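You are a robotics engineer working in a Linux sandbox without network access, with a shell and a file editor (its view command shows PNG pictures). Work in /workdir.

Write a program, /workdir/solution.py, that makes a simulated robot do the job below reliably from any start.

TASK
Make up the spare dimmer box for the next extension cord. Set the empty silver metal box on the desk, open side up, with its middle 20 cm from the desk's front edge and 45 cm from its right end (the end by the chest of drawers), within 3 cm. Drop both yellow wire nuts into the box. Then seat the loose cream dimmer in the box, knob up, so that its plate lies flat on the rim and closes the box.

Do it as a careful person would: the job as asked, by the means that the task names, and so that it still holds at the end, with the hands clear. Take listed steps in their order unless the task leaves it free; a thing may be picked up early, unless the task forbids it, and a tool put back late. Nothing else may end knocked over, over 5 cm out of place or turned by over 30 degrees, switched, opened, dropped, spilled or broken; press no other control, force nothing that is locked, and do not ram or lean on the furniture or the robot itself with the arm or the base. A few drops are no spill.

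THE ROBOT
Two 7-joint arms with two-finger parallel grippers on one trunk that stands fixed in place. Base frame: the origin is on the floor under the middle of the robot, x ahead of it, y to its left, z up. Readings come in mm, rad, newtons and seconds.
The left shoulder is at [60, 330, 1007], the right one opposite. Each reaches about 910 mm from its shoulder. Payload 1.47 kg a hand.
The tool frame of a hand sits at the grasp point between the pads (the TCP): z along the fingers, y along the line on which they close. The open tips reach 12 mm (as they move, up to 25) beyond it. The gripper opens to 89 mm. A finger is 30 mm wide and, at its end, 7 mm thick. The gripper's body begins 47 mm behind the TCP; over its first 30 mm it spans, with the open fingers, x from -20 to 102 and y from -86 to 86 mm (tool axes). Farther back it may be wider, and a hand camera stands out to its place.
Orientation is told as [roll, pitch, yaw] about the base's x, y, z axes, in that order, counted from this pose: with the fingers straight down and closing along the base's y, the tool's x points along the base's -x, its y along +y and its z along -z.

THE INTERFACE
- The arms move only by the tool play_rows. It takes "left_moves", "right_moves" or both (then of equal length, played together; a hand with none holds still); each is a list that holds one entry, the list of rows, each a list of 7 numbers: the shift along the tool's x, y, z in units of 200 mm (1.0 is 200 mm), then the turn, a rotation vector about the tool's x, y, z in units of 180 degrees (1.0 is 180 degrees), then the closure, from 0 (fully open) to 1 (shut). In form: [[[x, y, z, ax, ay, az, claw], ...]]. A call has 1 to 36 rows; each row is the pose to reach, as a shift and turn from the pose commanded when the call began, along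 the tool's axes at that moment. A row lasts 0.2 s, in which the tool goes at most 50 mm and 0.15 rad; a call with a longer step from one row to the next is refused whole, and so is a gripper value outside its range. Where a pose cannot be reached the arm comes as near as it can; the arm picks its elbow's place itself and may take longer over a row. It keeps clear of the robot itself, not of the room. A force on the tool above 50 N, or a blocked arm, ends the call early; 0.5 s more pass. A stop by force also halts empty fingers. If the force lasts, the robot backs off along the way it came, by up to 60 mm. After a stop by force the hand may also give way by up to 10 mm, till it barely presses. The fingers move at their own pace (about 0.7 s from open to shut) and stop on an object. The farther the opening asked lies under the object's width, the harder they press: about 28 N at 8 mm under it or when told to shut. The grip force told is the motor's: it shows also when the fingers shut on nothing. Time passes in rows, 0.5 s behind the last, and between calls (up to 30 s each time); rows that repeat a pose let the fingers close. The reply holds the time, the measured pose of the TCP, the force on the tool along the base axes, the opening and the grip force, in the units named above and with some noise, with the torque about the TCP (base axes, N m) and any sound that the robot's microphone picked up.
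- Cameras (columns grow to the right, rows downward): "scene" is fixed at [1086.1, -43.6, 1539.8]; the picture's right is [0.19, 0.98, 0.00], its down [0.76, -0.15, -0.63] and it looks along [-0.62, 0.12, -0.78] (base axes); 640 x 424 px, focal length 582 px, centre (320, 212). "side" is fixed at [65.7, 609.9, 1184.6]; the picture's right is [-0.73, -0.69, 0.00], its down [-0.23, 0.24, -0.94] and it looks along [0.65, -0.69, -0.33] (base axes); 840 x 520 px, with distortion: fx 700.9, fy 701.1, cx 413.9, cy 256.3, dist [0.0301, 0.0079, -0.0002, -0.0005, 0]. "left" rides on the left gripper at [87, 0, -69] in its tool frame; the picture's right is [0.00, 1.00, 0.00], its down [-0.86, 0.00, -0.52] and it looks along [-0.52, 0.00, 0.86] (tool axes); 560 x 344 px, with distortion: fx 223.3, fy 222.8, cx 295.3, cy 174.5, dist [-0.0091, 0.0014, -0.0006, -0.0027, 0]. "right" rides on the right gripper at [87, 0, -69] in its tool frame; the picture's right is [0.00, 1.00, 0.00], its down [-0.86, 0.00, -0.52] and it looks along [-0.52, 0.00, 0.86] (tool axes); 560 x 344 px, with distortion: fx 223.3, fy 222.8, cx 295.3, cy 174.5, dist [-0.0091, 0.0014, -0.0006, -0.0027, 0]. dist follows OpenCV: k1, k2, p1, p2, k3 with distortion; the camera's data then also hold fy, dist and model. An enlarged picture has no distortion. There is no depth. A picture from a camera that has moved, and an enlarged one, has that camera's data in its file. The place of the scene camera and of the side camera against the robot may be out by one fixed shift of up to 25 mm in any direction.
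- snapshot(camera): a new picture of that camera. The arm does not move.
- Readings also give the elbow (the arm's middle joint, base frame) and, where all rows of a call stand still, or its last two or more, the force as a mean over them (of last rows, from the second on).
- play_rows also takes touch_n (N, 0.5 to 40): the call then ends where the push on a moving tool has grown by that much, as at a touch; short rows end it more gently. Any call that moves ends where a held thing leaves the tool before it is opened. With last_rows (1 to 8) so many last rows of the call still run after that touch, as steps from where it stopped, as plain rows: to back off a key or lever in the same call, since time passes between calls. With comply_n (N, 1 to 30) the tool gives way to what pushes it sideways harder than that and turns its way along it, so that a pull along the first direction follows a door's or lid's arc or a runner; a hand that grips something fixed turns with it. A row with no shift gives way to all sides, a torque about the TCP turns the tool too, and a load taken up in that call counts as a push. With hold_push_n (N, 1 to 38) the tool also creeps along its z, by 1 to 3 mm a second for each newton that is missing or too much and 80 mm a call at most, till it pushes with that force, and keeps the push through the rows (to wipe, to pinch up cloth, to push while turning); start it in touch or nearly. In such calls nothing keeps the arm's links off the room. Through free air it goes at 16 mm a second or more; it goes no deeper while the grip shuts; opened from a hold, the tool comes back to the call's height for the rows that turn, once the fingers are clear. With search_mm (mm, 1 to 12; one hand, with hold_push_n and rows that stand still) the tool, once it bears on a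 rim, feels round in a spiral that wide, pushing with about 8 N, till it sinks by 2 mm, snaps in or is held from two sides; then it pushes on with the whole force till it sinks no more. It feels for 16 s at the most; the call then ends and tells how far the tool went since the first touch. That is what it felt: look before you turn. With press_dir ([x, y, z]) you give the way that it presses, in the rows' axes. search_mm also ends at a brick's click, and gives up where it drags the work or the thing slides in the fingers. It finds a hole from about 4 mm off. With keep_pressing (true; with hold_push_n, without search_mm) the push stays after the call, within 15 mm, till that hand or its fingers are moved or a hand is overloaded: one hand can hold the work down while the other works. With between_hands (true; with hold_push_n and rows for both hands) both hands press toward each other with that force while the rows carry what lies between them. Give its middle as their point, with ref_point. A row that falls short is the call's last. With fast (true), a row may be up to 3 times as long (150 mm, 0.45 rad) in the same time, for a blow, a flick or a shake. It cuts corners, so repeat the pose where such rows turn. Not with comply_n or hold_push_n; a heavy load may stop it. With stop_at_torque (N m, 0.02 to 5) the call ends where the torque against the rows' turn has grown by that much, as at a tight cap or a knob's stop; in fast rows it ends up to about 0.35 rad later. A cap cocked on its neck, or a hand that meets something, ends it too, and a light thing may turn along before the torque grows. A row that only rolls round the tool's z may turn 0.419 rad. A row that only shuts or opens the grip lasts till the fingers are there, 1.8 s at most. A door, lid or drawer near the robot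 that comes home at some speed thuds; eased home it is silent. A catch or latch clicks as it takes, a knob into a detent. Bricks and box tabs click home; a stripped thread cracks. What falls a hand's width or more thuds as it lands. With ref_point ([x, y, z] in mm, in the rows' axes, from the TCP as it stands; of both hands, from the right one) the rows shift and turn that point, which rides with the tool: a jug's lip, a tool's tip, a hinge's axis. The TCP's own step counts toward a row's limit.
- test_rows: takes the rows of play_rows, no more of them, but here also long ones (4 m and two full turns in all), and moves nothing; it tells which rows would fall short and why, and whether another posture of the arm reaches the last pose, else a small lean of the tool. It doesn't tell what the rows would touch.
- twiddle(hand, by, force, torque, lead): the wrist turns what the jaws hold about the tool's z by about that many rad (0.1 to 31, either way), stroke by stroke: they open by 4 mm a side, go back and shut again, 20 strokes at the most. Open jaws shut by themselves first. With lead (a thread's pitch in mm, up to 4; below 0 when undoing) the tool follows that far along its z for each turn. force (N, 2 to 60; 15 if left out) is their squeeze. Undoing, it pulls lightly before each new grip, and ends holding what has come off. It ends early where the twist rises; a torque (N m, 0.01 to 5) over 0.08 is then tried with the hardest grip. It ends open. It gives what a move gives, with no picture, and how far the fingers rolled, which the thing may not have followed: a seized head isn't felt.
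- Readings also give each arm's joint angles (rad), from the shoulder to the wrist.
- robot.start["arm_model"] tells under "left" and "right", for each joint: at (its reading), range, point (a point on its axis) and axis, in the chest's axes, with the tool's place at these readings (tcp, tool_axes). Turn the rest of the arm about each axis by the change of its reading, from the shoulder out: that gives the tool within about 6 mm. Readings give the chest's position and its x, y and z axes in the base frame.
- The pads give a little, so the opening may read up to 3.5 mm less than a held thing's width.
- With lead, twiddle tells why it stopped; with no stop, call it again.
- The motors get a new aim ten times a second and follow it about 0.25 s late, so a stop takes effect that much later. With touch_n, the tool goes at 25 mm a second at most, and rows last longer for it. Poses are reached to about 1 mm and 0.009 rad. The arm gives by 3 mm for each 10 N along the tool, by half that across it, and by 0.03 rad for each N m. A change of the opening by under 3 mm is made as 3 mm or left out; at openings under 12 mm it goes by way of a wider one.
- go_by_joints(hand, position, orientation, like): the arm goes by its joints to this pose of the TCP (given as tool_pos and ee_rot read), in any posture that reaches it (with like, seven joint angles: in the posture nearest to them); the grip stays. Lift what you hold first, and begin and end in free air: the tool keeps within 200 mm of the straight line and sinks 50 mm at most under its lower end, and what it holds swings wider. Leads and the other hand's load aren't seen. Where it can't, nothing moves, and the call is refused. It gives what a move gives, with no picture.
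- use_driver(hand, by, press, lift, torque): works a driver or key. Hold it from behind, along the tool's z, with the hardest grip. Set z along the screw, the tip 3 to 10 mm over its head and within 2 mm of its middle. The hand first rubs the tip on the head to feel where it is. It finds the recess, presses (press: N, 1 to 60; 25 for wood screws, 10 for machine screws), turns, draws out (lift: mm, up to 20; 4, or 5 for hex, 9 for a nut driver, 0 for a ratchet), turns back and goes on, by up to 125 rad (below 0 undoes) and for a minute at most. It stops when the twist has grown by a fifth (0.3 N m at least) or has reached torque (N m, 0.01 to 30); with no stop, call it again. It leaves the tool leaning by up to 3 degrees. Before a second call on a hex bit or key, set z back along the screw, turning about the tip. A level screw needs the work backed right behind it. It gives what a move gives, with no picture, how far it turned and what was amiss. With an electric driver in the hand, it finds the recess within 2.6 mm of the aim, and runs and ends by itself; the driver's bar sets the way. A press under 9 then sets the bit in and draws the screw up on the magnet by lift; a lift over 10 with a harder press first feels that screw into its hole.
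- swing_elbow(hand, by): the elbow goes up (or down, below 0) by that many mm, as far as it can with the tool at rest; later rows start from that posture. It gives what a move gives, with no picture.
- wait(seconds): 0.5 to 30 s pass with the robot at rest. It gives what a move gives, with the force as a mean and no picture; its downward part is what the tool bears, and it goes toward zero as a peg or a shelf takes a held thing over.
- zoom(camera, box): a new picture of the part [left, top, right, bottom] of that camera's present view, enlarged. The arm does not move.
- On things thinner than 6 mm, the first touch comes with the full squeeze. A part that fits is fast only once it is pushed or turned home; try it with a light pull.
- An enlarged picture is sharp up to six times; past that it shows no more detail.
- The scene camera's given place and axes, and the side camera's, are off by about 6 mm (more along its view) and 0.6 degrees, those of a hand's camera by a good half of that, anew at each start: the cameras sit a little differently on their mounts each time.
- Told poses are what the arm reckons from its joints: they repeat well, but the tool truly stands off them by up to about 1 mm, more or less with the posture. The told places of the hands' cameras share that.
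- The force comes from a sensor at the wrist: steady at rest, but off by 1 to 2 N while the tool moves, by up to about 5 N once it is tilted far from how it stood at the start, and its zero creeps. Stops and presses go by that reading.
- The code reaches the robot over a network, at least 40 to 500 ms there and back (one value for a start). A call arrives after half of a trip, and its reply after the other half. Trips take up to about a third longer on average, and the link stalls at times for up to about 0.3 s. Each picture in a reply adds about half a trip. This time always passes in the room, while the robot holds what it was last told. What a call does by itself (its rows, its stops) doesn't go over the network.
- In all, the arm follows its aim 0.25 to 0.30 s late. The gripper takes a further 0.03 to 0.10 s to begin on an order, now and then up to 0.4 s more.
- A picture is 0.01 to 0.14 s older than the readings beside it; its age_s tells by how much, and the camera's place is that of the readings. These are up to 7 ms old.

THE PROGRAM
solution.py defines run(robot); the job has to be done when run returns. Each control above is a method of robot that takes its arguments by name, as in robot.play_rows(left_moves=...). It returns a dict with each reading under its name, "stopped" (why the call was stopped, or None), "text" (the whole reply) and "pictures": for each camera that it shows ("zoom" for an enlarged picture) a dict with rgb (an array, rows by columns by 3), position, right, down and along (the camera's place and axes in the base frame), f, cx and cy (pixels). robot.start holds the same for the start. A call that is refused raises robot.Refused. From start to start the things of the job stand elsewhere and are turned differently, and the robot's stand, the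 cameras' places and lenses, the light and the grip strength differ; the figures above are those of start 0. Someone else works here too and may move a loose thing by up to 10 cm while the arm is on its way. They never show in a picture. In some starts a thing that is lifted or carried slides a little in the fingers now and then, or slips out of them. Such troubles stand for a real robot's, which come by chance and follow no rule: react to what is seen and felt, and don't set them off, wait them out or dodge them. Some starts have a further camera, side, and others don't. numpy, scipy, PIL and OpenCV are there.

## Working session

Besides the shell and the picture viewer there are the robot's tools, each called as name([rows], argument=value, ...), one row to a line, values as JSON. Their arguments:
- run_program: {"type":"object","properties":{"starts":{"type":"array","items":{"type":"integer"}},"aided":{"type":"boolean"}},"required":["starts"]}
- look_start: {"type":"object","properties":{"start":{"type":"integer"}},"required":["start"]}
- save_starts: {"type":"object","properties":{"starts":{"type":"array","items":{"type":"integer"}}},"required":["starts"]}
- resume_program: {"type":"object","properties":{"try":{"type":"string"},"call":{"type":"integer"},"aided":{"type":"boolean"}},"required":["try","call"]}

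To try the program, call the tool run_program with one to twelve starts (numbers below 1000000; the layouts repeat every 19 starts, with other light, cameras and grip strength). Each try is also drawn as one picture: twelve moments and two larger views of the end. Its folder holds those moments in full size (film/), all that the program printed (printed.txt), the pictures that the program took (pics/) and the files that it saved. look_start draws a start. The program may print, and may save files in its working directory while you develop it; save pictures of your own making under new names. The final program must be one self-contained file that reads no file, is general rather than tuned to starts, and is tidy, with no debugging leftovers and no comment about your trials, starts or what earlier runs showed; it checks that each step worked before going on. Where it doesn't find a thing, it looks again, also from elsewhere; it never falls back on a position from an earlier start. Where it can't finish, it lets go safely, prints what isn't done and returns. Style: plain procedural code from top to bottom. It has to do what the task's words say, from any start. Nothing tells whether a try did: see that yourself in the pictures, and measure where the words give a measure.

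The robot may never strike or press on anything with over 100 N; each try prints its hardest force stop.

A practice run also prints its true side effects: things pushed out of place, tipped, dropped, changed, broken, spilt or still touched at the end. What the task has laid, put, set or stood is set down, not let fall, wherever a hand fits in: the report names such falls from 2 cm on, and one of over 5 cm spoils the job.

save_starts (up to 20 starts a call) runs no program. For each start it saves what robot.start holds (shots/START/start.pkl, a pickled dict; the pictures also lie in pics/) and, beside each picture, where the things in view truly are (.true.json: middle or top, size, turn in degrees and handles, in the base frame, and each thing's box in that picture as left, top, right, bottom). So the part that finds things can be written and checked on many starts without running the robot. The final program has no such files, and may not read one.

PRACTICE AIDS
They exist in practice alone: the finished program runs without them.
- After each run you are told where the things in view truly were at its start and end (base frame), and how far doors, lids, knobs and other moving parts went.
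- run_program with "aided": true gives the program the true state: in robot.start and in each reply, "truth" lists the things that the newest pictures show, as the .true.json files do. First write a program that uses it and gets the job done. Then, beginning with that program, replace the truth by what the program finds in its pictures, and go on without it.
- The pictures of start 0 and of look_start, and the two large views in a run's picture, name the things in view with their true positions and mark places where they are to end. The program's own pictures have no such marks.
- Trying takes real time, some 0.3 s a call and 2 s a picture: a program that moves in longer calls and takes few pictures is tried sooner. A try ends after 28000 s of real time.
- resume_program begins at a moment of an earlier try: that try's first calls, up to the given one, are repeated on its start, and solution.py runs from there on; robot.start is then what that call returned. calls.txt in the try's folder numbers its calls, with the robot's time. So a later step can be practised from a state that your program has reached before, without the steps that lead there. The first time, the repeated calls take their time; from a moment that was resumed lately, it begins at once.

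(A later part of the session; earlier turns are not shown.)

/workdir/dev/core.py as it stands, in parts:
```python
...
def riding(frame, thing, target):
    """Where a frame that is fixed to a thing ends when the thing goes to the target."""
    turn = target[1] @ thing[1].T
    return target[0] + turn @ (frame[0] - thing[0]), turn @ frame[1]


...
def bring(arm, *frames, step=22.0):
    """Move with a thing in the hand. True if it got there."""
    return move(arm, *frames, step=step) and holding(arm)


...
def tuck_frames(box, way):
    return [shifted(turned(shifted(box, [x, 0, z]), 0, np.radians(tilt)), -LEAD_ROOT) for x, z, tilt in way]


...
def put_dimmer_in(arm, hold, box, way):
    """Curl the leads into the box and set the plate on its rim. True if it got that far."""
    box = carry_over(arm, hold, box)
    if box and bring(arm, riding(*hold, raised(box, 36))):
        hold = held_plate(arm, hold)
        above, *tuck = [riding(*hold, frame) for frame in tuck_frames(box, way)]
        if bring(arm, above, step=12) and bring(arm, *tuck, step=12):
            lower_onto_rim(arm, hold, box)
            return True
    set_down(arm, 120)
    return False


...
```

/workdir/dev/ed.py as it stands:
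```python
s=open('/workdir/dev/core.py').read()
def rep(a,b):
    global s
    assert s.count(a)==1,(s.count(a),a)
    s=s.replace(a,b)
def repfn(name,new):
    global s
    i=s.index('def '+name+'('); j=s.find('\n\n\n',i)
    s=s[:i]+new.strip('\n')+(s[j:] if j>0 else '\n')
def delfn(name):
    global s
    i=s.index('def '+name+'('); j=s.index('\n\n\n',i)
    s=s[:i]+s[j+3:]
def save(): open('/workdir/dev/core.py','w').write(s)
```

```bash
cd /workdir/dev; cp core.py core_v4.py; python3 - <<'E'
from ed import *
rep("""        above, *tuck = [riding(*hold, frame) for frame in tuck_frames(box, way)]
        if bring(arm, above, step=12) and bring(arm, *tuck, step=12):
""","""        tuck = [riding(*hold, frame) for frame in tuck_frames(box, way)]
        if all(bring(arm, *part, step=12) for part in (tuck[:1], tuck[1:-3], tuck[-3:])):
""")
save()
E
cd ..; grep -n "tuck\[" dev/core.py; awk 'length>120' dev/core.py; cat dev/core.py dev/hooks.py > solution.py; python3 -m pyflakes dev/core.py 2>&1 | head; cat dev/seat.py; cat dev/ev.py; cat lg.sh
```

```text
889:        if all(bring(arm, *part, step=12) for part in (tuck[:1], tuck[1:-3], tuck[-3:])):
python3.13: No module named pyflakes
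import sys; sys.path.insert(0,'dev')
from lib import *
for d in sys.argv[1:]:
    L=pickle.load(open(d+'/log.pkl','rb')); t=open(d+'/log.txt').read()
    S=[e for e in L if e['tag']=='settle_dimmer']
    fits=re.findall(r'settle_dimmer \[.*\n.*fit_edges \(<\[([^\]]*)\] \[([^\]]*)\]',t)
    H=[k for k,e in enumerate(L) if e['tag']=='held_plate' and L[k-1]['tag']=='carry_over']
    mv=''
    if H and L[H[-1]]['truth']:
        B=[[x for x in L[k]['truth'] if x['name'].startswith('galv')] for k in (H[-1],H[-1]+1)]
        if B[0] and B[1]: mv=(np.array(B[1][0]['centre'])-B[0][0]['centre'])[:2],round(B[1][0]['yaw']-B[0][0]['yaw'],1)
    print(d[5:],'low',t.count('lower_onto_rim')//2,'sl',t.count('slide_home'),'pr',t.count('press_home')//3,[(a.split()[2],b.split()[1]) for a,b in fits],*mv)
import sys,pickle,glob,numpy as np
for d in sys.argv[1:]:
    L=pickle.load(open(d+'/log.pkl','rb')); out=[]
    P=[[(t['name'][:3],np.array(t['centre']),t['yaw'],t['tilt']) for t in e['truth'] if t['name'] in('galvanized metal box','cream dimmer','yellow wire nut')] for e in L]
    for k in range(1,min(len(L),70)):
        if len(P[k])!=4 or len(P[k-1])!=4: continue
        box=P[k][0][1]
        for a,b in zip(P[k-1],P[k]):
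            dist=np.linalg.norm(a[1]-b[1])
            inbox=np.linalg.norm((b[1]-box)[:2])<45
            if dist>8 and b[1][2]<790 and not (a[0]!='gal' and inbox and b[3]<30):
                out.append(f"{k}:{L[k-1]['tag']}>{L[k]['tag']} {a[0]} {a[1].astype(int)}>{b[1].astype(int)} y{b[2]:.0f} t{b[3]}")
    print(d[5:],len(L),'\n   '.join(out if len(out)>1 else []))
#!/bin/bash
# compact log view: lg.sh run from to
sed -e 's/ommanded pose now lies on the row.s line, as far along as the tool got/TOUCH/' -e 's/  */ /g' -e "s/'//g" runs/$1/log.txt | grep -v -e '= spot' -e 'plate_by_corners' -e 'knob_shows True' -e '= clamp_in' -e '^hover . OK' -e '= in_place True' | cat -n | sed -e 's/^ *//' -e 's/\t/ /' | sed -n "${2:-1},${3:-100000}p" | cut -c1-${W:-210}
```

run_program(starts=[2024,2025,2026,2027,2028,2029,2030,2031,2032,2033,2034,2035], aided=true)

```text
start 2024: the program ran to its end; ended at 170 s after 98 calls; force stops 0; side effects: none; picture: runs/035_start2024/film.png
truly, at the start (base frame, mm): galvanized metal box middle [696.0, 219.0, 780.0], turned -90.0 degrees; desk front strip top [650.0, 400.0, 760.0], turned -90.0 degrees; yellow wire nut middle [557.0, -38.0, 769.0], turned -142.0 degrees; yellow wire nut middle [611.0, 64.0, 769.0], turned 147.0 degrees; cream dimmer middle [601.0, -225.0, 773.0], turned 112.0 degrees; cream dimmer knob middle [601.0, -225.0, 794.0], turned to 0.0 degrees (shut 0.0, open 300.0); spare dimmer lead middle [619.0, -297.0, 762.0]; spare dimmer lead middle [638.0, -289.0, 762.0]; near clamp screw middle [685.0, 160.0, 787.0], turned to -0.0 degrees (shut 720.0, open 0.0); clamp strap middle [696.0, 160.0, 785.0], slid to 0.1 (shut 2.0, open 0.0); far clamp screw middle [708.0, 160.0, 787.0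], turned to -0.0 degrees (shut 720.0, open 0.0)
truly, at the end (base frame, mm): galvanized metal box middle [715.0, -17.0, 780.0], turned 1.0 degrees; desk front strip top [650.0, 400.0, 760.0], turned -90.0 degrees; yellow wire nut middle [740.0, -26.0, 772.0], turned -137.0 degrees; yellow wire nut middle [739.0, -6.0, 772.0], turned 140.0 degrees; cream dimmer middle [708.0, -17.0, 793.0], turned 1.0 degrees
truly, parts that move: cream dimmer knob turns from 0 (shut) to 300 (open) degrees: 0 at the start, 0 to 0 on the way, 0 at the end; near clamp screw turns from 720 (shut) to 0 (open) degrees: -0 at the start, -0 to -0 on the way, 0 at the end; clamp strap slides from 2 (shut) to 0 (open) mm: 0.1 at the start, 0.1 to 0.1 on the way, 0.1 at the end; far clamp screw turns from 720 (shut) to 0 (open) degrees: -0 at the start, -0 to -0 on the way, 0 at the end; first plate screw turns from 1080 (shut) to 0 (open) degrees: -0 at the start, -0 to -0 on the way, 0 at the end; second plate screw turns from 1080 (shut) to 0 (open) degrees: -0 at the start, -0 to -0 on the way, 0 at the end; wire stripper handle turns from 0 (shut) to 18 (open) degrees: 0 at the start, 0 to 0 on the way, 0 at the end
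Done: the box is in its place, with both wire nuts in it and the dimmer seated.

start 2025: the program ran to its end; ended at 477 s after 290 calls; force stops 0; side effects: none; picture: runs/035_start2025/film.png
truly, at the start (base frame, mm): galvanized metal box middle [619.0, 401.0, 780.0], turned -90.0 degrees; desk front strip top [600.0, 450.0, 760.0], turned -90.0 degrees; yellow wire nut middle [644.0, 202.0, 769.0], turned 49.0 degrees; yellow wire nut middle [700.0, -231.0, 769.0], turned 54.0 degrees; cream dimmer middle [515.0, -204.0, 773.0], turned 111.0 degrees; cream dimmer knob middle [515.0, -204.0, 794.0], turned to 0.0 degrees (shut 0.0, open 300.0); second plate screw middle [530.0, -243.0, 786.0], turned to -0.0 degrees (shut 1080.0, open 0.0); near clamp screw middle [608.0, 342.0, 787.0], turned to -0.0 degrees (shut 720.0, open 0.0); clamp strap middle [619.0, 342.0, 785.0], slid to 0.1 (shut 2.0, open 0.0); spare dimmer lead middle [531.0, -276.0, 762.0]; far clamp screw middle [631.0, 342.0, 787.0], turned to -0.0 degrees (shut 720.0, open 0.0); spare dimmer lead middle [551.0, -268.0, 762.0]
truly, at the end (base frame, mm): galvanized metal box middle [668.0, 29.0, 793.0], turned 1.0 degrees; desk front strip top [600.0, 450.0, 760.0], turned -90.0 degrees; yellow wire nut middle [698.0, 33.0, 769.0], turned 95.0 degrees; yellow wire nut middle [614.0, 40.0, 774.0], turned 47.0 degrees; cream dimmer middle [648.0, 24.0, 803.0], turned 1.0 degrees; second plate screw middle [605.0, 23.0, 807.0], turned to -0.1 degrees (shut 1080.0, open 0.0); cream dimmer knob middle [644.0, 24.0, 823.0], turned to 0.0 degrees (shut 0.0, open 300.0)
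truly, parts that move: cream dimmer knob turns from 0 (shut) to 300 (open) degrees: 0 at the start, 0 to 0 on the way, 0 at the end; second plate screw turns from 1080 (shut) to 0 (open) degrees: -0 at the start, -0.1 to -0 on the way, -0.1 at the end; near clamp screw turns from 720 (shut) to 0 (open) degrees: -0 at the start, -0 to -0 on the way, 0 at the end; clamp strap slides from 2 (shut) to 0 (open) mm: 0.1 at the start, 0.1 to 0.1 on the way, 0.1 at the end; far clamp screw turns from 720 (shut) to 0 (open) degrees: -0 at the start, -0 to -0 on the way, 0 at the end; first plate screw turns from 1080 (shut) to 0 (open) degrees: -0 at the start, -0 to -0 on the way, -0 at the end
Done: the box is in its place, with both wire nuts in it and the dimmer seated.

start 2026: the program ran to its end; ended at 156 s after 104 calls; force stops 0; side effects: none; picture: runs/035_start2026/film.png
truly, at the start (base frame, mm): galvanized metal box middle [743.0, 233.0, 780.0], turned -90.0 degrees; desk front strip top [650.0, 450.0, 760.0], turned -90.0 degrees; yellow wire nut middle [712.0, 131.0, 769.0], turned 157.0 degrees; yellow wire nut middle [517.0, 102.0, 769.0], turned -131.0 degrees; cream dimmer middle [738.0, -233.0, 773.0], turned 103.0 degrees
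truly, at the end (base frame, mm): galvanized metal box middle [717.0, 30.0, 780.0], turned 0.0 degrees; desk front strip top [650.0, 450.0, 760.0], turned -90.0 degrees; yellow wire nut middle [738.0, 40.0, 772.0], turned 163.0 degrees; yellow wire nut middle [743.0, 22.0, 772.0], turned -134.0 degrees; cream dimmer middle [710.0, 30.0, 793.0], turned 0.0 degrees
truly, parts that move: cream dimmer knob turns from 0 (shut) to 300 (open) degrees: 0 at the start, 0 to 0 on the way, 0 at the end; first plate screw turns from 1080 (shut) to 0 (open) degrees: -0 at the start, -0 to -0 on the way, -0 at the end; second plate screw turns from 1080 (shut) to 0 (open) degrees: -0 at the start, -0 to -0 on the way, 0 at the end; near clamp screw turns from 720 (shut) to 0 (open) degrees: -0 at the start, -0 to -0 on the way, 0 at the end; clamp strap slides from 2 (shut) to 0 (open) mm: 0.1 at the start, 0.1 to 0.1 on the way, 0.1 at the end; far clamp screw turns from 720 (shut) to 0 (open) degrees: -0 at the start, -0 to -0 on the way, 0 at the end
Done: the box is in its place, with both wire nuts in it and the dimmer seated.

start 2027: the program ran to its end; ended at 165 s after 104 calls; force stops 0; side effects: none; picture: runs/035_start2027/film.png
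truly, at the start (base frame, mm): galvanized metal box middle [722.0, 193.0, 780.0], turned -90.0 degrees; desk front strip top [650.0, 400.0, 760.0], turned -90.0 degrees; yellow wire nut middle [698.0, 293.0, 769.0], turned -1.0 degrees; yellow wire nut middle [736.0, 91.0, 769.0], turned 24.0 degrees; cream dimmer middle [571.0, -285.0, 773.0], turned 126.0 degrees; cream dimmer knob middle [571.0, -285.0, 794.0], turned to 0.0 degrees (shut 0.0, open 300.0); spare dimmer lead middle [605.0, -350.0, 762.0]; spare dimmer lead middle [622.0, -338.0, 762.0]
truly, at the end (base frame, mm): galvanized metal box middle [715.0, -17.0, 780.0], turned 0.0 degrees; desk front strip top [650.0, 400.0, 760.0], turned -90.0 degrees; yellow wire nut middle [739.0, -7.0, 772.0], turned -1.0 degrees; yellow wire nut middle [738.0, -26.0, 772.0], turned 19.0 degrees; cream dimmer middle [708.0, -18.0, 793.0], turned 0.0 degrees
truly, parts that move: cream dimmer knob turns from 0 (shut) to 300 (open) degrees: 0 at the start, 0 to 0 on the way, 0 at the end; clamp strap slides from 2 (shut) to 0 (open) mm: 0.1 at the start, 0.1 to 0.1 on the way, 0.1 at the end; first plate screw turns from 1080 (shut) to 0 (open) degrees: -0 at the start, -0 to -0 on the way, -0 at the end; second plate screw turns from 1080 (shut) to 0 (open) degrees: -0 at the start, -0 to -0 on the way, -0 at the end; near clamp screw turns from 720 (shut) to 0 (open) degrees: -0 at the start, -0 to -0 on the way, 0 at the end; far clamp screw turns from 720 (shut) to 0 (open) degrees: -0 at the start, -0 to -0 on the way, 0 at the end; wire stripper handle turns from 0 (shut) to 18 (open) degrees: 0 at the start, 0 to 0 on the way, 0 at the end; spinner wheel turns from 0 (shut) to 360 (open) degrees: -0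 at the start, -0 to -0 on the way, -0 at the end
Done: the box is in its place, with both wire nuts in it and the dimmer seated.

start 2028: the program ran to its end; ended at 151 s after 97 calls; force stops 0; side effects: none; picture: runs/035_start2028/film.png
truly, at the start (base frame, mm): galvanized metal box middle [682.0, 276.0, 780.0], turned -90.0 degrees; desk front strip top [650.0, 450.0, 760.0], turned -90.0 degrees; yellow wire nut middle [517.0, 4.0, 769.0], turned -110.0 degrees; yellow wire nut middle [561.0, -48.0, 769.0], turned 101.0 degrees; cream dimmer middle [623.0, -227.0, 773.0], turned 87.0 degrees; cream dimmer knob middle [623.0, -227.0, 794.0], turned to 0.0 degrees (shut 0.0, open 300.0); clamp strap middle [682.0, 217.0, 785.0], slid to 0.1 (shut 2.0, open 0.0); spare dimmer lead middle [609.0, -299.0, 762.0]
truly, at the end (base frame, mm): galvanized metal box middle [714.0, 31.0, 780.0], turned 0.0 degrees; desk front strip top [650.0, 450.0, 760.0], turned -90.0 degrees; yellow wire nut middle [737.0, 42.0, 772.0], turned -113.0 degrees; yellow wire nut middle [738.0, 22.0, 772.0], turned 102.0 degrees; cream dimmer middle [707.0, 31.0, 793.0], turned 0.0 degrees; second plate screw middle [665.0, 31.0, 806.0], turned to -0.0 degrees (shut 1080.0, open 0.0); cream dimmer knob middle [707.0, 31.0, 814.0], turned to 0.0 degrees (shut 0.0, open 300.0)
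truly, parts that move: cream dimmer knob turns from 0 (shut) to 300 (open) degrees: 0 at the start, 0 to 0 on the way, 0 at the end; clamp strap slides from 2 (shut) to 0 (open) mm: 0.1 at the start, 0.1 to 0.1 on the way, 0.1 at the end; first plate screw turns from 1080 (shut) to 0 (open) degrees: -0 at the start, -0 to -0 on the way, -0 at the end; second plate screw turns from 1080 (shut) to 0 (open) degrees: -0 at the start, -0 to -0 on the way, -0 at the end; near clamp screw turns from 720 (shut) to 0 (open) degrees: -0 at the start, -0 to -0 on the way, 0 at the end; far clamp screw turns from 720 (shut) to 0 (open) degrees: -0 at the start, -0 to -0 on the way, 0 at the end
Done: the box is in its place, with both wire nuts in it and the dimmer seated.

start 2029: the program ran to its end; ended at 225 s after 123 calls; force stops 0; side effects: none; picture: runs/035_start2029/film.png
truly, at the start (base frame, mm): galvanized metal box middle [560.0, 126.0, 780.0], turned -90.0 degrees; desk front strip top [550.0, 350.0, 760.0], turned -90.0 degrees; yellow wire nut middle [672.0, 145.0, 769.0], turned -64.0 degrees; yellow wire nut middle [479.0, -195.0, 769.0], turned 135.0 degrees; cream dimmer middle [590.0, -359.0, 773.0], turned -39.0 degrees; spare dimmer lead middle [527.0, -322.0, 762.0]; spare dimmer lead middle [540.0, -305.0, 762.0]; cream dimmer knob middle [590.0, -359.0, 794.0], turned to 0.0 degrees (shut 0.0, open 300.0); clamp strap middle [560.0, 67.0, 785.0], slid to 0.1 (shut 2.0, open 0.0); far clamp screw middle [572.0, 67.0, 787.0], turned to -0.0 degrees (shut 720.0, open 0.0)
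truly, at the end (base frame, mm): galvanized metal box middle [613.0, -71.0, 780.0], turned 0.0 degrees; desk front strip top [550.0, 350.0, 760.0], turned -90.0 degrees; yellow wire nut middle [649.0, -90.0, 768.0], turned -54.0 degrees; yellow wire nut middle [637.0, -62.0, 772.0], turned 138.0 degrees; cream dimmer middle [606.0, -71.0, 793.0], turned 0.0 degrees; second plate screw middle [564.0, -71.0, 806.0], turned to -0.0 degrees (shut 1080.0, open 0.0); cream dimmer knob middle [606.0, -71.0, 814.0], turned to 0.0 degrees (shut 0.0, open 300.0); spare dimmer lead middle [576.0, -92.0, 772.0]; first plate screw middle [647.0, -71.0, 806.0], turned to -0.0 degrees (shut 1080.0, open 0.0); spare dimmer lead middle [576.0, -52.0, 772.0]
truly, parts that move: cream dimmer knob turns from 0 (shut) to 300 (open) degrees: 0 at the start, 0 to 0 on the way, 0 at the end; clamp strap slides from 2 (shut) to 0 (open) mm: 0.1 at the start, 0.1 to 0.1 on the way, 0.1 at the end; far clamp screw turns from 720 (shut) to 0 (open) degrees: -0 at the start, -0 to -0 on the way, 0 at the end; second plate screw turns from 1080 (shut) to 0 (open) degrees: -0 at the start, -0 to -0 on the way, -0 at the end; first plate screw turns from 1080 (shut) to 0 (open) degrees: -0 at the start, -0 to -0 on the way, -0 at the end; near clamp screw turns from 720 (shut) to 0 (open) degrees: -0 at the start, -0 to -0 on the way, 0 at the end; wire stripper handle turns from 0 (shut) to 18 (open) degrees: 0 at the start, 0 to 0 on the way, 0 at the end
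Done: the box is in its place, with both wire nuts in it and the dimmer seated.

start 2030: the program ran to its end; ended at 169 s after 103 calls; force stops 0; side effects: none; picture: runs/035_start2030/film.png
truly, at the start (base frame, mm): galvanized metal box middle [736.0, 269.0, 780.0], turned -90.0 degrees; desk front strip top [650.0, 450.0, 760.0], turned -90.0 degrees; yellow wire nut middle [558.0, 4.0, 769.0], turned -27.0 degrees; yellow wire nut middle [519.0, 182.0, 769.0], turned -38.0 degrees; cream dimmer middle [618.0, -153.0, 773.0], turned 43.0 degrees; second plate screw middle [588.0, -181.0, 786.0], turned to -0.0 degrees (shut 1080.0, open 0.0); spare dimmer lead middle [557.0, -195.0, 762.0]; cream dimmer knob middle [618.0, -153.0, 794.0], turned to 0.0 degrees (shut 0.0, open 300.0); spare dimmer lead middle [572.0, -210.0, 762.0]; first plate screw middle [648.0, -125.0, 786.0], turned to -0.0 degrees (shut 1080.0, open 0.0)
truly, at the end (base frame, mm): galvanized metal box middle [716.0, 33.0, 780.0], turned 1.0 degrees; desk front strip top [650.0, 450.0, 760.0], turned -90.0 degrees; yellow wire nut middle [739.0, 24.0, 772.0], turned -24.0 degrees; yellow wire nut middle [741.0, 44.0, 772.0], turned -40.0 degrees; cream dimmer middle [709.0, 33.0, 793.0], turned 1.0 degrees
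truly, parts that move: second plate screw turns from 1080 (shut) to 0 (open) degrees: -0 at the start, -0 to -0 on the way, -0 at the end; cream dimmer knob turns from 0 (shut) to 300 (open) degrees: 0 at the start, 0 to 0 on the way, 0 at the end; first plate screw turns from 1080 (shut) to 0 (open) degrees: -0 at the start, -0 to -0 on the way, -0 at the end; near clamp screw turns from 720 (shut) to 0 (open) degrees: -0 at the start, -0 to -0 on the way, 0 at the end; clamp strap slides from 2 (shut) to 0 (open) mm: 0.1 at the start, 0.1 to 0.1 on the way, 0.1 at the end; far clamp screw turns from 720 (shut) to 0 (open) degrees: -0 at the start, -0 to -0 on the way, 0 at the end; wire stripper handle turns from 0 (shut) to 18 (open) degrees: 0 at the start, 0 to 0 on the way, 0 at the end
Done: the box is in its place, with both wire nuts in it and the dimmer seated.

start 2031: the program ran to its end; ended at 175 s after 94 calls; force stops 0; side effects: none; picture: runs/035_start2031/film.png
truly, at the start (base frame, mm): galvanized metal box middle [600.0, 311.0, 780.0], turned -90.0 degrees; desk front strip top [550.0, 450.0, 760.0], turned -90.0 degrees; yellow wire nut middle [430.0, 142.0, 769.0], turned -107.0 degrees; yellow wire nut middle [488.0, -15.0, 769.0], turned -142.0 degrees; cream dimmer middle [575.0, -228.0, 773.0], turned -15.0 degrees; spare dimmer lead middle [507.0, -199.0, 762.0]; cream dimmer knob middle [575.0, -228.0, 794.0], turned to 0.0 degrees (shut 0.0, open 300.0); spare dimmer lead middle [502.0, -219.0, 762.0]; near clamp screw middle [589.0, 252.0, 787.0], turned to -0.0 degrees (shut 720.0, open 0.0); clamp strap middle [600.0, 252.0, 785.0], slid to 0.1 (shut 2.0, open 0.0); far clamp screw middle [612.0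, 252.0, 787.0], turned to -0.0 degrees (shut 720.0, open 0.0); short screwdriver middle [740.0, -168.0, 769.0], turned -82.0 degrees; string light bundle middle [796.0, 38.0, 782.0], turned -78.0 degrees
truly, at the end (base frame, mm): galvanized metal box middle [618.0, 30.0, 780.0], turned -1.0 degrees; desk front strip top [550.0, 450.0, 760.0], turned -90.0 degrees; yellow wire nut middle [642.0, 40.0, 772.0], turned -107.0 degrees; yellow wire nut middle [642.0, 20.0, 772.0], turned -138.0 degrees; cream dimmer middle [611.0, 30.0, 793.0], turned 0.0 degrees; second plate screw middle [569.0, 30.0, 806.0], turned to 0.0 degrees (shut 1080.0, open 0.0); cream dimmer knob middle [611.0, 30.0, 814.0], turned to 0.0 degrees (shut 0.0, open 300.0); spare dimmer lead middle [578.0, 50.0, 775.0]; spare dimmer lead middle [578.0, 34.0, 774.0]
truly, parts that move: cream dimmer knob turns from 0 (shut) to 300 (open) degrees: 0 at the start, 0 to 0 on the way, 0 at the end; near clamp screw turns from 720 (shut) to 0 (open) degrees: -0 at the start, -0 to -0 on the way, 0 at the end; clamp strap slides from 2 (shut) to 0 (open) mm: 0.1 at the start, 0.1 to 0.1 on the way, 0.1 at the end; far clamp screw turns from 720 (shut) to 0 (open) degrees: -0 at the start, -0 to -0 on the way, 0 at the end; first plate screw turns from 1080 (shut) to 0 (open) degrees: -0 at the start, -0 to -0 on the way, -0 at the end; second plate screw turns from 1080 (shut) to 0 (open) degrees: -0 at the start, -0 to -0 on the way, 0 at the end; wire stripper handle turns from 0 (shut) to 18 (open) degrees: 0 at the start, 0 to 0 on the way, 0 at the end
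Done: the box is in its place, with both wire nuts in it and the dimmer seated.

start 2032: the program ran to its end; ended at 151 s after 96 calls; force stops 0; side effects: none; picture: runs/035_start2032/film.png
truly, at the start (base frame, mm): galvanized metal box middle [680.0, 352.0, 780.0], turned -90.0 degrees; desk front strip top [650.0, 400.0, 760.0], turned -90.0 degrees; yellow wire nut middle [530.0, 115.0, 769.0], turned -45.0 degrees; yellow wire nut middle [645.0, 71.0, 769.0], turned -61.0 degrees; cream dimmer middle [569.0, -149.0, 773.0], turned -96.0 degrees; clamp strap middle [680.0, 293.0, 785.0], slid to 0.1 (shut 2.0, open 0.0); cream dimmer knob middle [569.0, -149.0, 794.0], turned to 0.0 degrees (shut 0.0, open 300.0); spare dimmer lead middle [566.0, -76.0, 762.0]; spare dimmer lead middle [587.0, -78.0, 762.0]
truly, at the end (base frame, mm): galvanized metal box middle [715.0, -19.0, 780.0], turned -1.0 degrees; desk front strip top [650.0, 400.0, 760.0], turned -90.0 degrees; yellow wire nut middle [740.0, -9.0, 772.0], turned -47.0 degrees; yellow wire nut middle [740.0, -27.0, 772.0], turned -63.0 degrees; cream dimmer middle [708.0, -19.0, 793.0], turned -1.0 degrees
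truly, parts that move: clamp strap slides from 2 (shut) to 0 (open) mm: 0.1 at the start, 0.1 to 0.1 on the way, 0.1 at the end; cream dimmer knob turns from 0 (shut) to 300 (open) degrees: 0 at the start, 0 to 0 on the way, 0 at the end; first plate screw turns from 1080 (shut) to 0 (open) degrees: -0 at the start, -0 to -0 on the way, -0 at the end; second plate screw turns from 1080 (shut) to 0 (open) degrees: -0 at the start, -0 to -0 on the way, 0 at the end; near clamp screw turns from 720 (shut) to 0 (open) degrees: -0 at the start, -0 to -0 on the way, 0 at the end; far clamp screw turns from 720 (shut) to 0 (open) degrees: -0 at the start, -0 to -0 on the way, 0 at the end; wire stripper handle turns from 0 (shut) to 18 (open) degrees: 0 at the start, 0 to 0 on the way, 0 at the end; spinner wheel turns from 0 (shut) to 360 (open) degrees: -0 at the start, -0 to -0 on the way, -0 at the end
Done: the box is in its place, with both wire nuts in it and the dimmer seated.

start 2033: the program ran to its end; ended at 157 s after 104 calls; force stops 0; side effects: none; picture: runs/035_start2033/film.png
truly, at the start (base frame, mm): galvanized metal box middle [682.0, 225.0, 780.0], turned -90.0 degrees; desk front strip top [600.0, 450.0, 760.0], turned -90.0 degrees; yellow wire nut middle [677.0, 327.0, 769.0], turned -146.0 degrees; yellow wire nut middle [467.0, -262.0, 769.0], turned 0.0 degrees; cream dimmer middle [652.0, -223.0, 773.0], turned -171.0 degrees; clamp strap middle [682.0, 166.0, 785.0], slid to 0.1 (shut 2.0, open 0.0); cream dimmer knob middle [652.0, -223.0, 794.0], turned to 0.0 degrees (shut 0.0, open 300.0)
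truly, at the end (base frame, mm): galvanized metal box middle [665.0, 32.0, 780.0], turned 0.0 degrees; desk front strip top [600.0, 450.0, 760.0], turned -90.0 degrees; yellow wire nut middle [689.0, 42.0, 772.0], turned -145.0 degrees; yellow wire nut middle [689.0, 23.0, 772.0], turned -1.0 degrees; cream dimmer middle [658.0, 32.0, 793.0], turned 0.0 degrees; second plate screw middle [617.0, 32.0, 806.0], turned to 0.0 degrees (shut 1080.0, open 0.0); cream dimmer knob middle [658.0, 32.0, 814.0], turned to 0.0 degrees (shut 0.0, open 300.0); spare dimmer lead middle [628.0, 52.0, 772.0]
truly, parts that move: clamp strap slides from 2 (shut) to 0 (open) mm: 0.1 at the start, 0.1 to 0.1 on the way, 0.1 at the end; cream dimmer knob turns from 0 (shut) to 300 (open) degrees: 0 at the start, 0 to 0 on the way, 0 at the end; first plate screw turns from 1080 (shut) to 0 (open) degrees: -0 at the start, -0 to -0 on the way, -0 at the end; second plate screw turns from 1080 (shut) to 0 (open) degrees: -0 at the start, -0 to -0 on the way, 0 at the end; near clamp screw turns from 720 (shut) to 0 (open) degrees: -0 at the start, -0 to -0 on the way, 0 at the end; far clamp screw turns from 720 (shut) to 0 (open) degrees: -0 at the start, -0 to -0 on the way, 0 at the end; wire stripper handle turns from 0 (shut) to 18 (open) degrees: 0 at the start, 0 to 0 on the way, 0 at the end; spinner wheel turns from 0 (shut) to 360 (open) degrees: -0 at the start, -0 to -0 on the way, -0 at the end
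Done: the box is in its place, with both wire nuts in it and the dimmer seated.

start 2034: the program ran to its end; ended at 167 s after 99 calls; force stops 0; side effects: none; picture: runs/035_start2034/film.png
truly, at the start (base frame, mm): galvanized metal box middle [570.0, 327.0, 780.0], turned -90.0 degrees; desk front strip top [550.0, 400.0, 760.0], turned -90.0 degrees; yellow wire nut middle [438.0, 42.0, 769.0], turned 113.0 degrees; yellow wire nut middle [565.0, 98.0, 769.0], turned -9.0 degrees; cream dimmer middle [635.0, -387.0, 773.0], turned -77.0 degrees; near clamp screw middle [559.0, 268.0, 787.0], turned to -0.0 degrees (shut 720.0, open 0.0); far clamp screw middle [582.0, 268.0, 787.0], turned to -0.0 degrees (shut 720.0, open 0.0); clamp strap middle [570.0, 268.0, 785.0], slid to 0.1 (shut 2.0, open 0.0); extension cord middle [770.0, 247.0, 764.0]; spare dimmer lead middle [609.0, -318.0, 762.0]; second plate screw middle [626.0, -347.0, 786.0], turned to -0.0 degrees (shut 1080.0, open 0.0); extension cord middle [810.0, 383.0, 766.0]; spare dimmer lead middle [629.0, -314.0, 762.0]; cream dimmer knob middle [635.0, -387.0, 794.0], turned to 0.0 degrees (shut 0.0, open 300.0); long screwdriver middle [874.0, 480.0, 771.0], turned 67.0 degrees; short screwdriver middle [740.0, -218.0, 769.0], turned -82.0 degrees
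truly, at the end (base frame, mm): galvanized metal box middle [617.0, -19.0, 780.0], turned -1.0 degrees; desk front strip top [550.0, 400.0, 760.0], turned -90.0 degrees; yellow wire nut middle [640.0, -28.0, 772.0], turned 109.0 degrees; yellow wire nut middle [640.0, -8.0, 772.0], turned -14.0 degrees; cream dimmer middle [609.0, -19.0, 793.0], turned -1.0 degrees; second plate screw middle [567.0, -19.0, 806.0], turned to 0.0 degrees (shut 1080.0, open 0.0); cream dimmer knob middle [609.0, -19.0, 814.0], turned to 0.0 degrees (shut 0.0, open 300.0); spare dimmer lead middle [574.0, -39.0, 776.0]
truly, parts that move: near clamp screw turns from 720 (shut) to 0 (open) degrees: -0 at the start, -0 to -0 on the way, 0 at the end; far clamp screw turns from 720 (shut) to 0 (open) degrees: -0 at the start, -0 to -0 on the way, 0 at the end; clamp strap slides from 2 (shut) to 0 (open) mm: 0.1 at the start, 0.1 to 0.1 on the way, 0.1 at the end; second plate screw turns from 1080 (shut) to 0 (open) degrees: -0 at the start, -0 to -0 on the way, 0 at the end; cream dimmer knob turns from 0 (shut) to 300 (open) degrees: 0 at the start, 0 to 0 on the way, 0 at the end; first plate screw turns from 1080 (shut) to 0 (open) degrees: -0 at the start, -0 to -0 on the way, 0 at the end; near clamp screw turns from 720 (shut) to 0 (open) degrees: -0 at the start, -0 to -0 on the way, -0 at the end; near clamp screw turns from 720 (shut) to 0 (open) degrees: 0 at the start, 0 to 0 on the way, 0 at the end
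Done: the box is in its place, with both wire nuts in it and the dimmer seated.

start 2035: the program ran to its end; ended at 234 s after 125 calls; force stops 0; side effects: none; picture: runs/035_start2035/film.png
truly, at the start (base frame, mm): galvanized metal box middle [700.0, 213.0, 780.0], turned -90.0 degrees; desk front strip top [600.0, 350.0, 760.0], turned -90.0 degrees; yellow wire nut middle [525.0, -26.0, 769.0], turned 124.0 degrees; yellow wire nut middle [479.0, -7.0, 769.0], turned -81.0 degrees; cream dimmer middle [620.0, -431.0, 773.0], turned 41.0 degrees; cream dimmer knob middle [620.0, -431.0, 794.0], turned to 0.0 degrees (shut 0.0, open 300.0); first plate screw middle [651.0, -404.0, 786.0], turned to -0.0 degrees (shut 1080.0, open 0.0); second plate screw middle [589.0, -458.0, 786.0], turned to -0.0 degrees (shut 1080.0, open 0.0); spare dimmer lead middle [558.0, -471.0, 762.0]; loyalty card middle [824.0, 664.0, 760.0], turned -101.0 degrees
truly, at the end (base frame, mm): galvanized metal box middle [663.0, -62.0, 780.0], turned 1.0 degrees; desk front strip top [600.0, 350.0, 760.0], turned -90.0 degrees; yellow wire nut middle [688.0, -41.0, 768.0], turned -77.0 degrees; yellow wire nut middle [692.0, -78.0, 768.0], turned -76.0 degrees; cream dimmer middle [655.0, -62.0, 793.0], turned 1.0 degrees; second plate screw middle [614.0, -63.0, 806.0], turned to 0.0 degrees (shut 1080.0, open 0.0); cream dimmer knob middle [655.0, -62.0, 814.0], turned to 0.0 degrees (shut 0.0, open 300.0); spare dimmer lead middle [626.0, -83.0, 772.0]
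truly, parts that move: cream dimmer knob turns from 0 (shut) to 300 (open) degrees: 0 at the start, 0 to 0 on the way, 0 at the end; first plate screw turns from 1080 (shut) to 0 (open) degrees: -0 at the start, -0 to -0 on the way, -0 at the end; second plate screw turns from 1080 (shut) to 0 (open) degrees: -0 at the start, -0 to -0 on the way, 0 at the end; near clamp screw turns from 720 (shut) to 0 (open) degrees: -0 at the start, -0 to -0 on the way, 0 at the end; clamp strap slides from 2 (shut) to 0 (open) mm: 0.1 at the start, 0.1 to 0.1 on the way, 0.1 at the end; far clamp screw turns from 720 (shut) to 0 (open) degrees: -0 at the start, -0 to -0 on the way, 0 at the end; wire stripper handle turns from 0 (shut) to 18 (open) degrees: 0 at the start, 0 to 0 on the way, 0 at the end
Done: the box is in its place, with both wire nuts in it and the dimmer seated.
```

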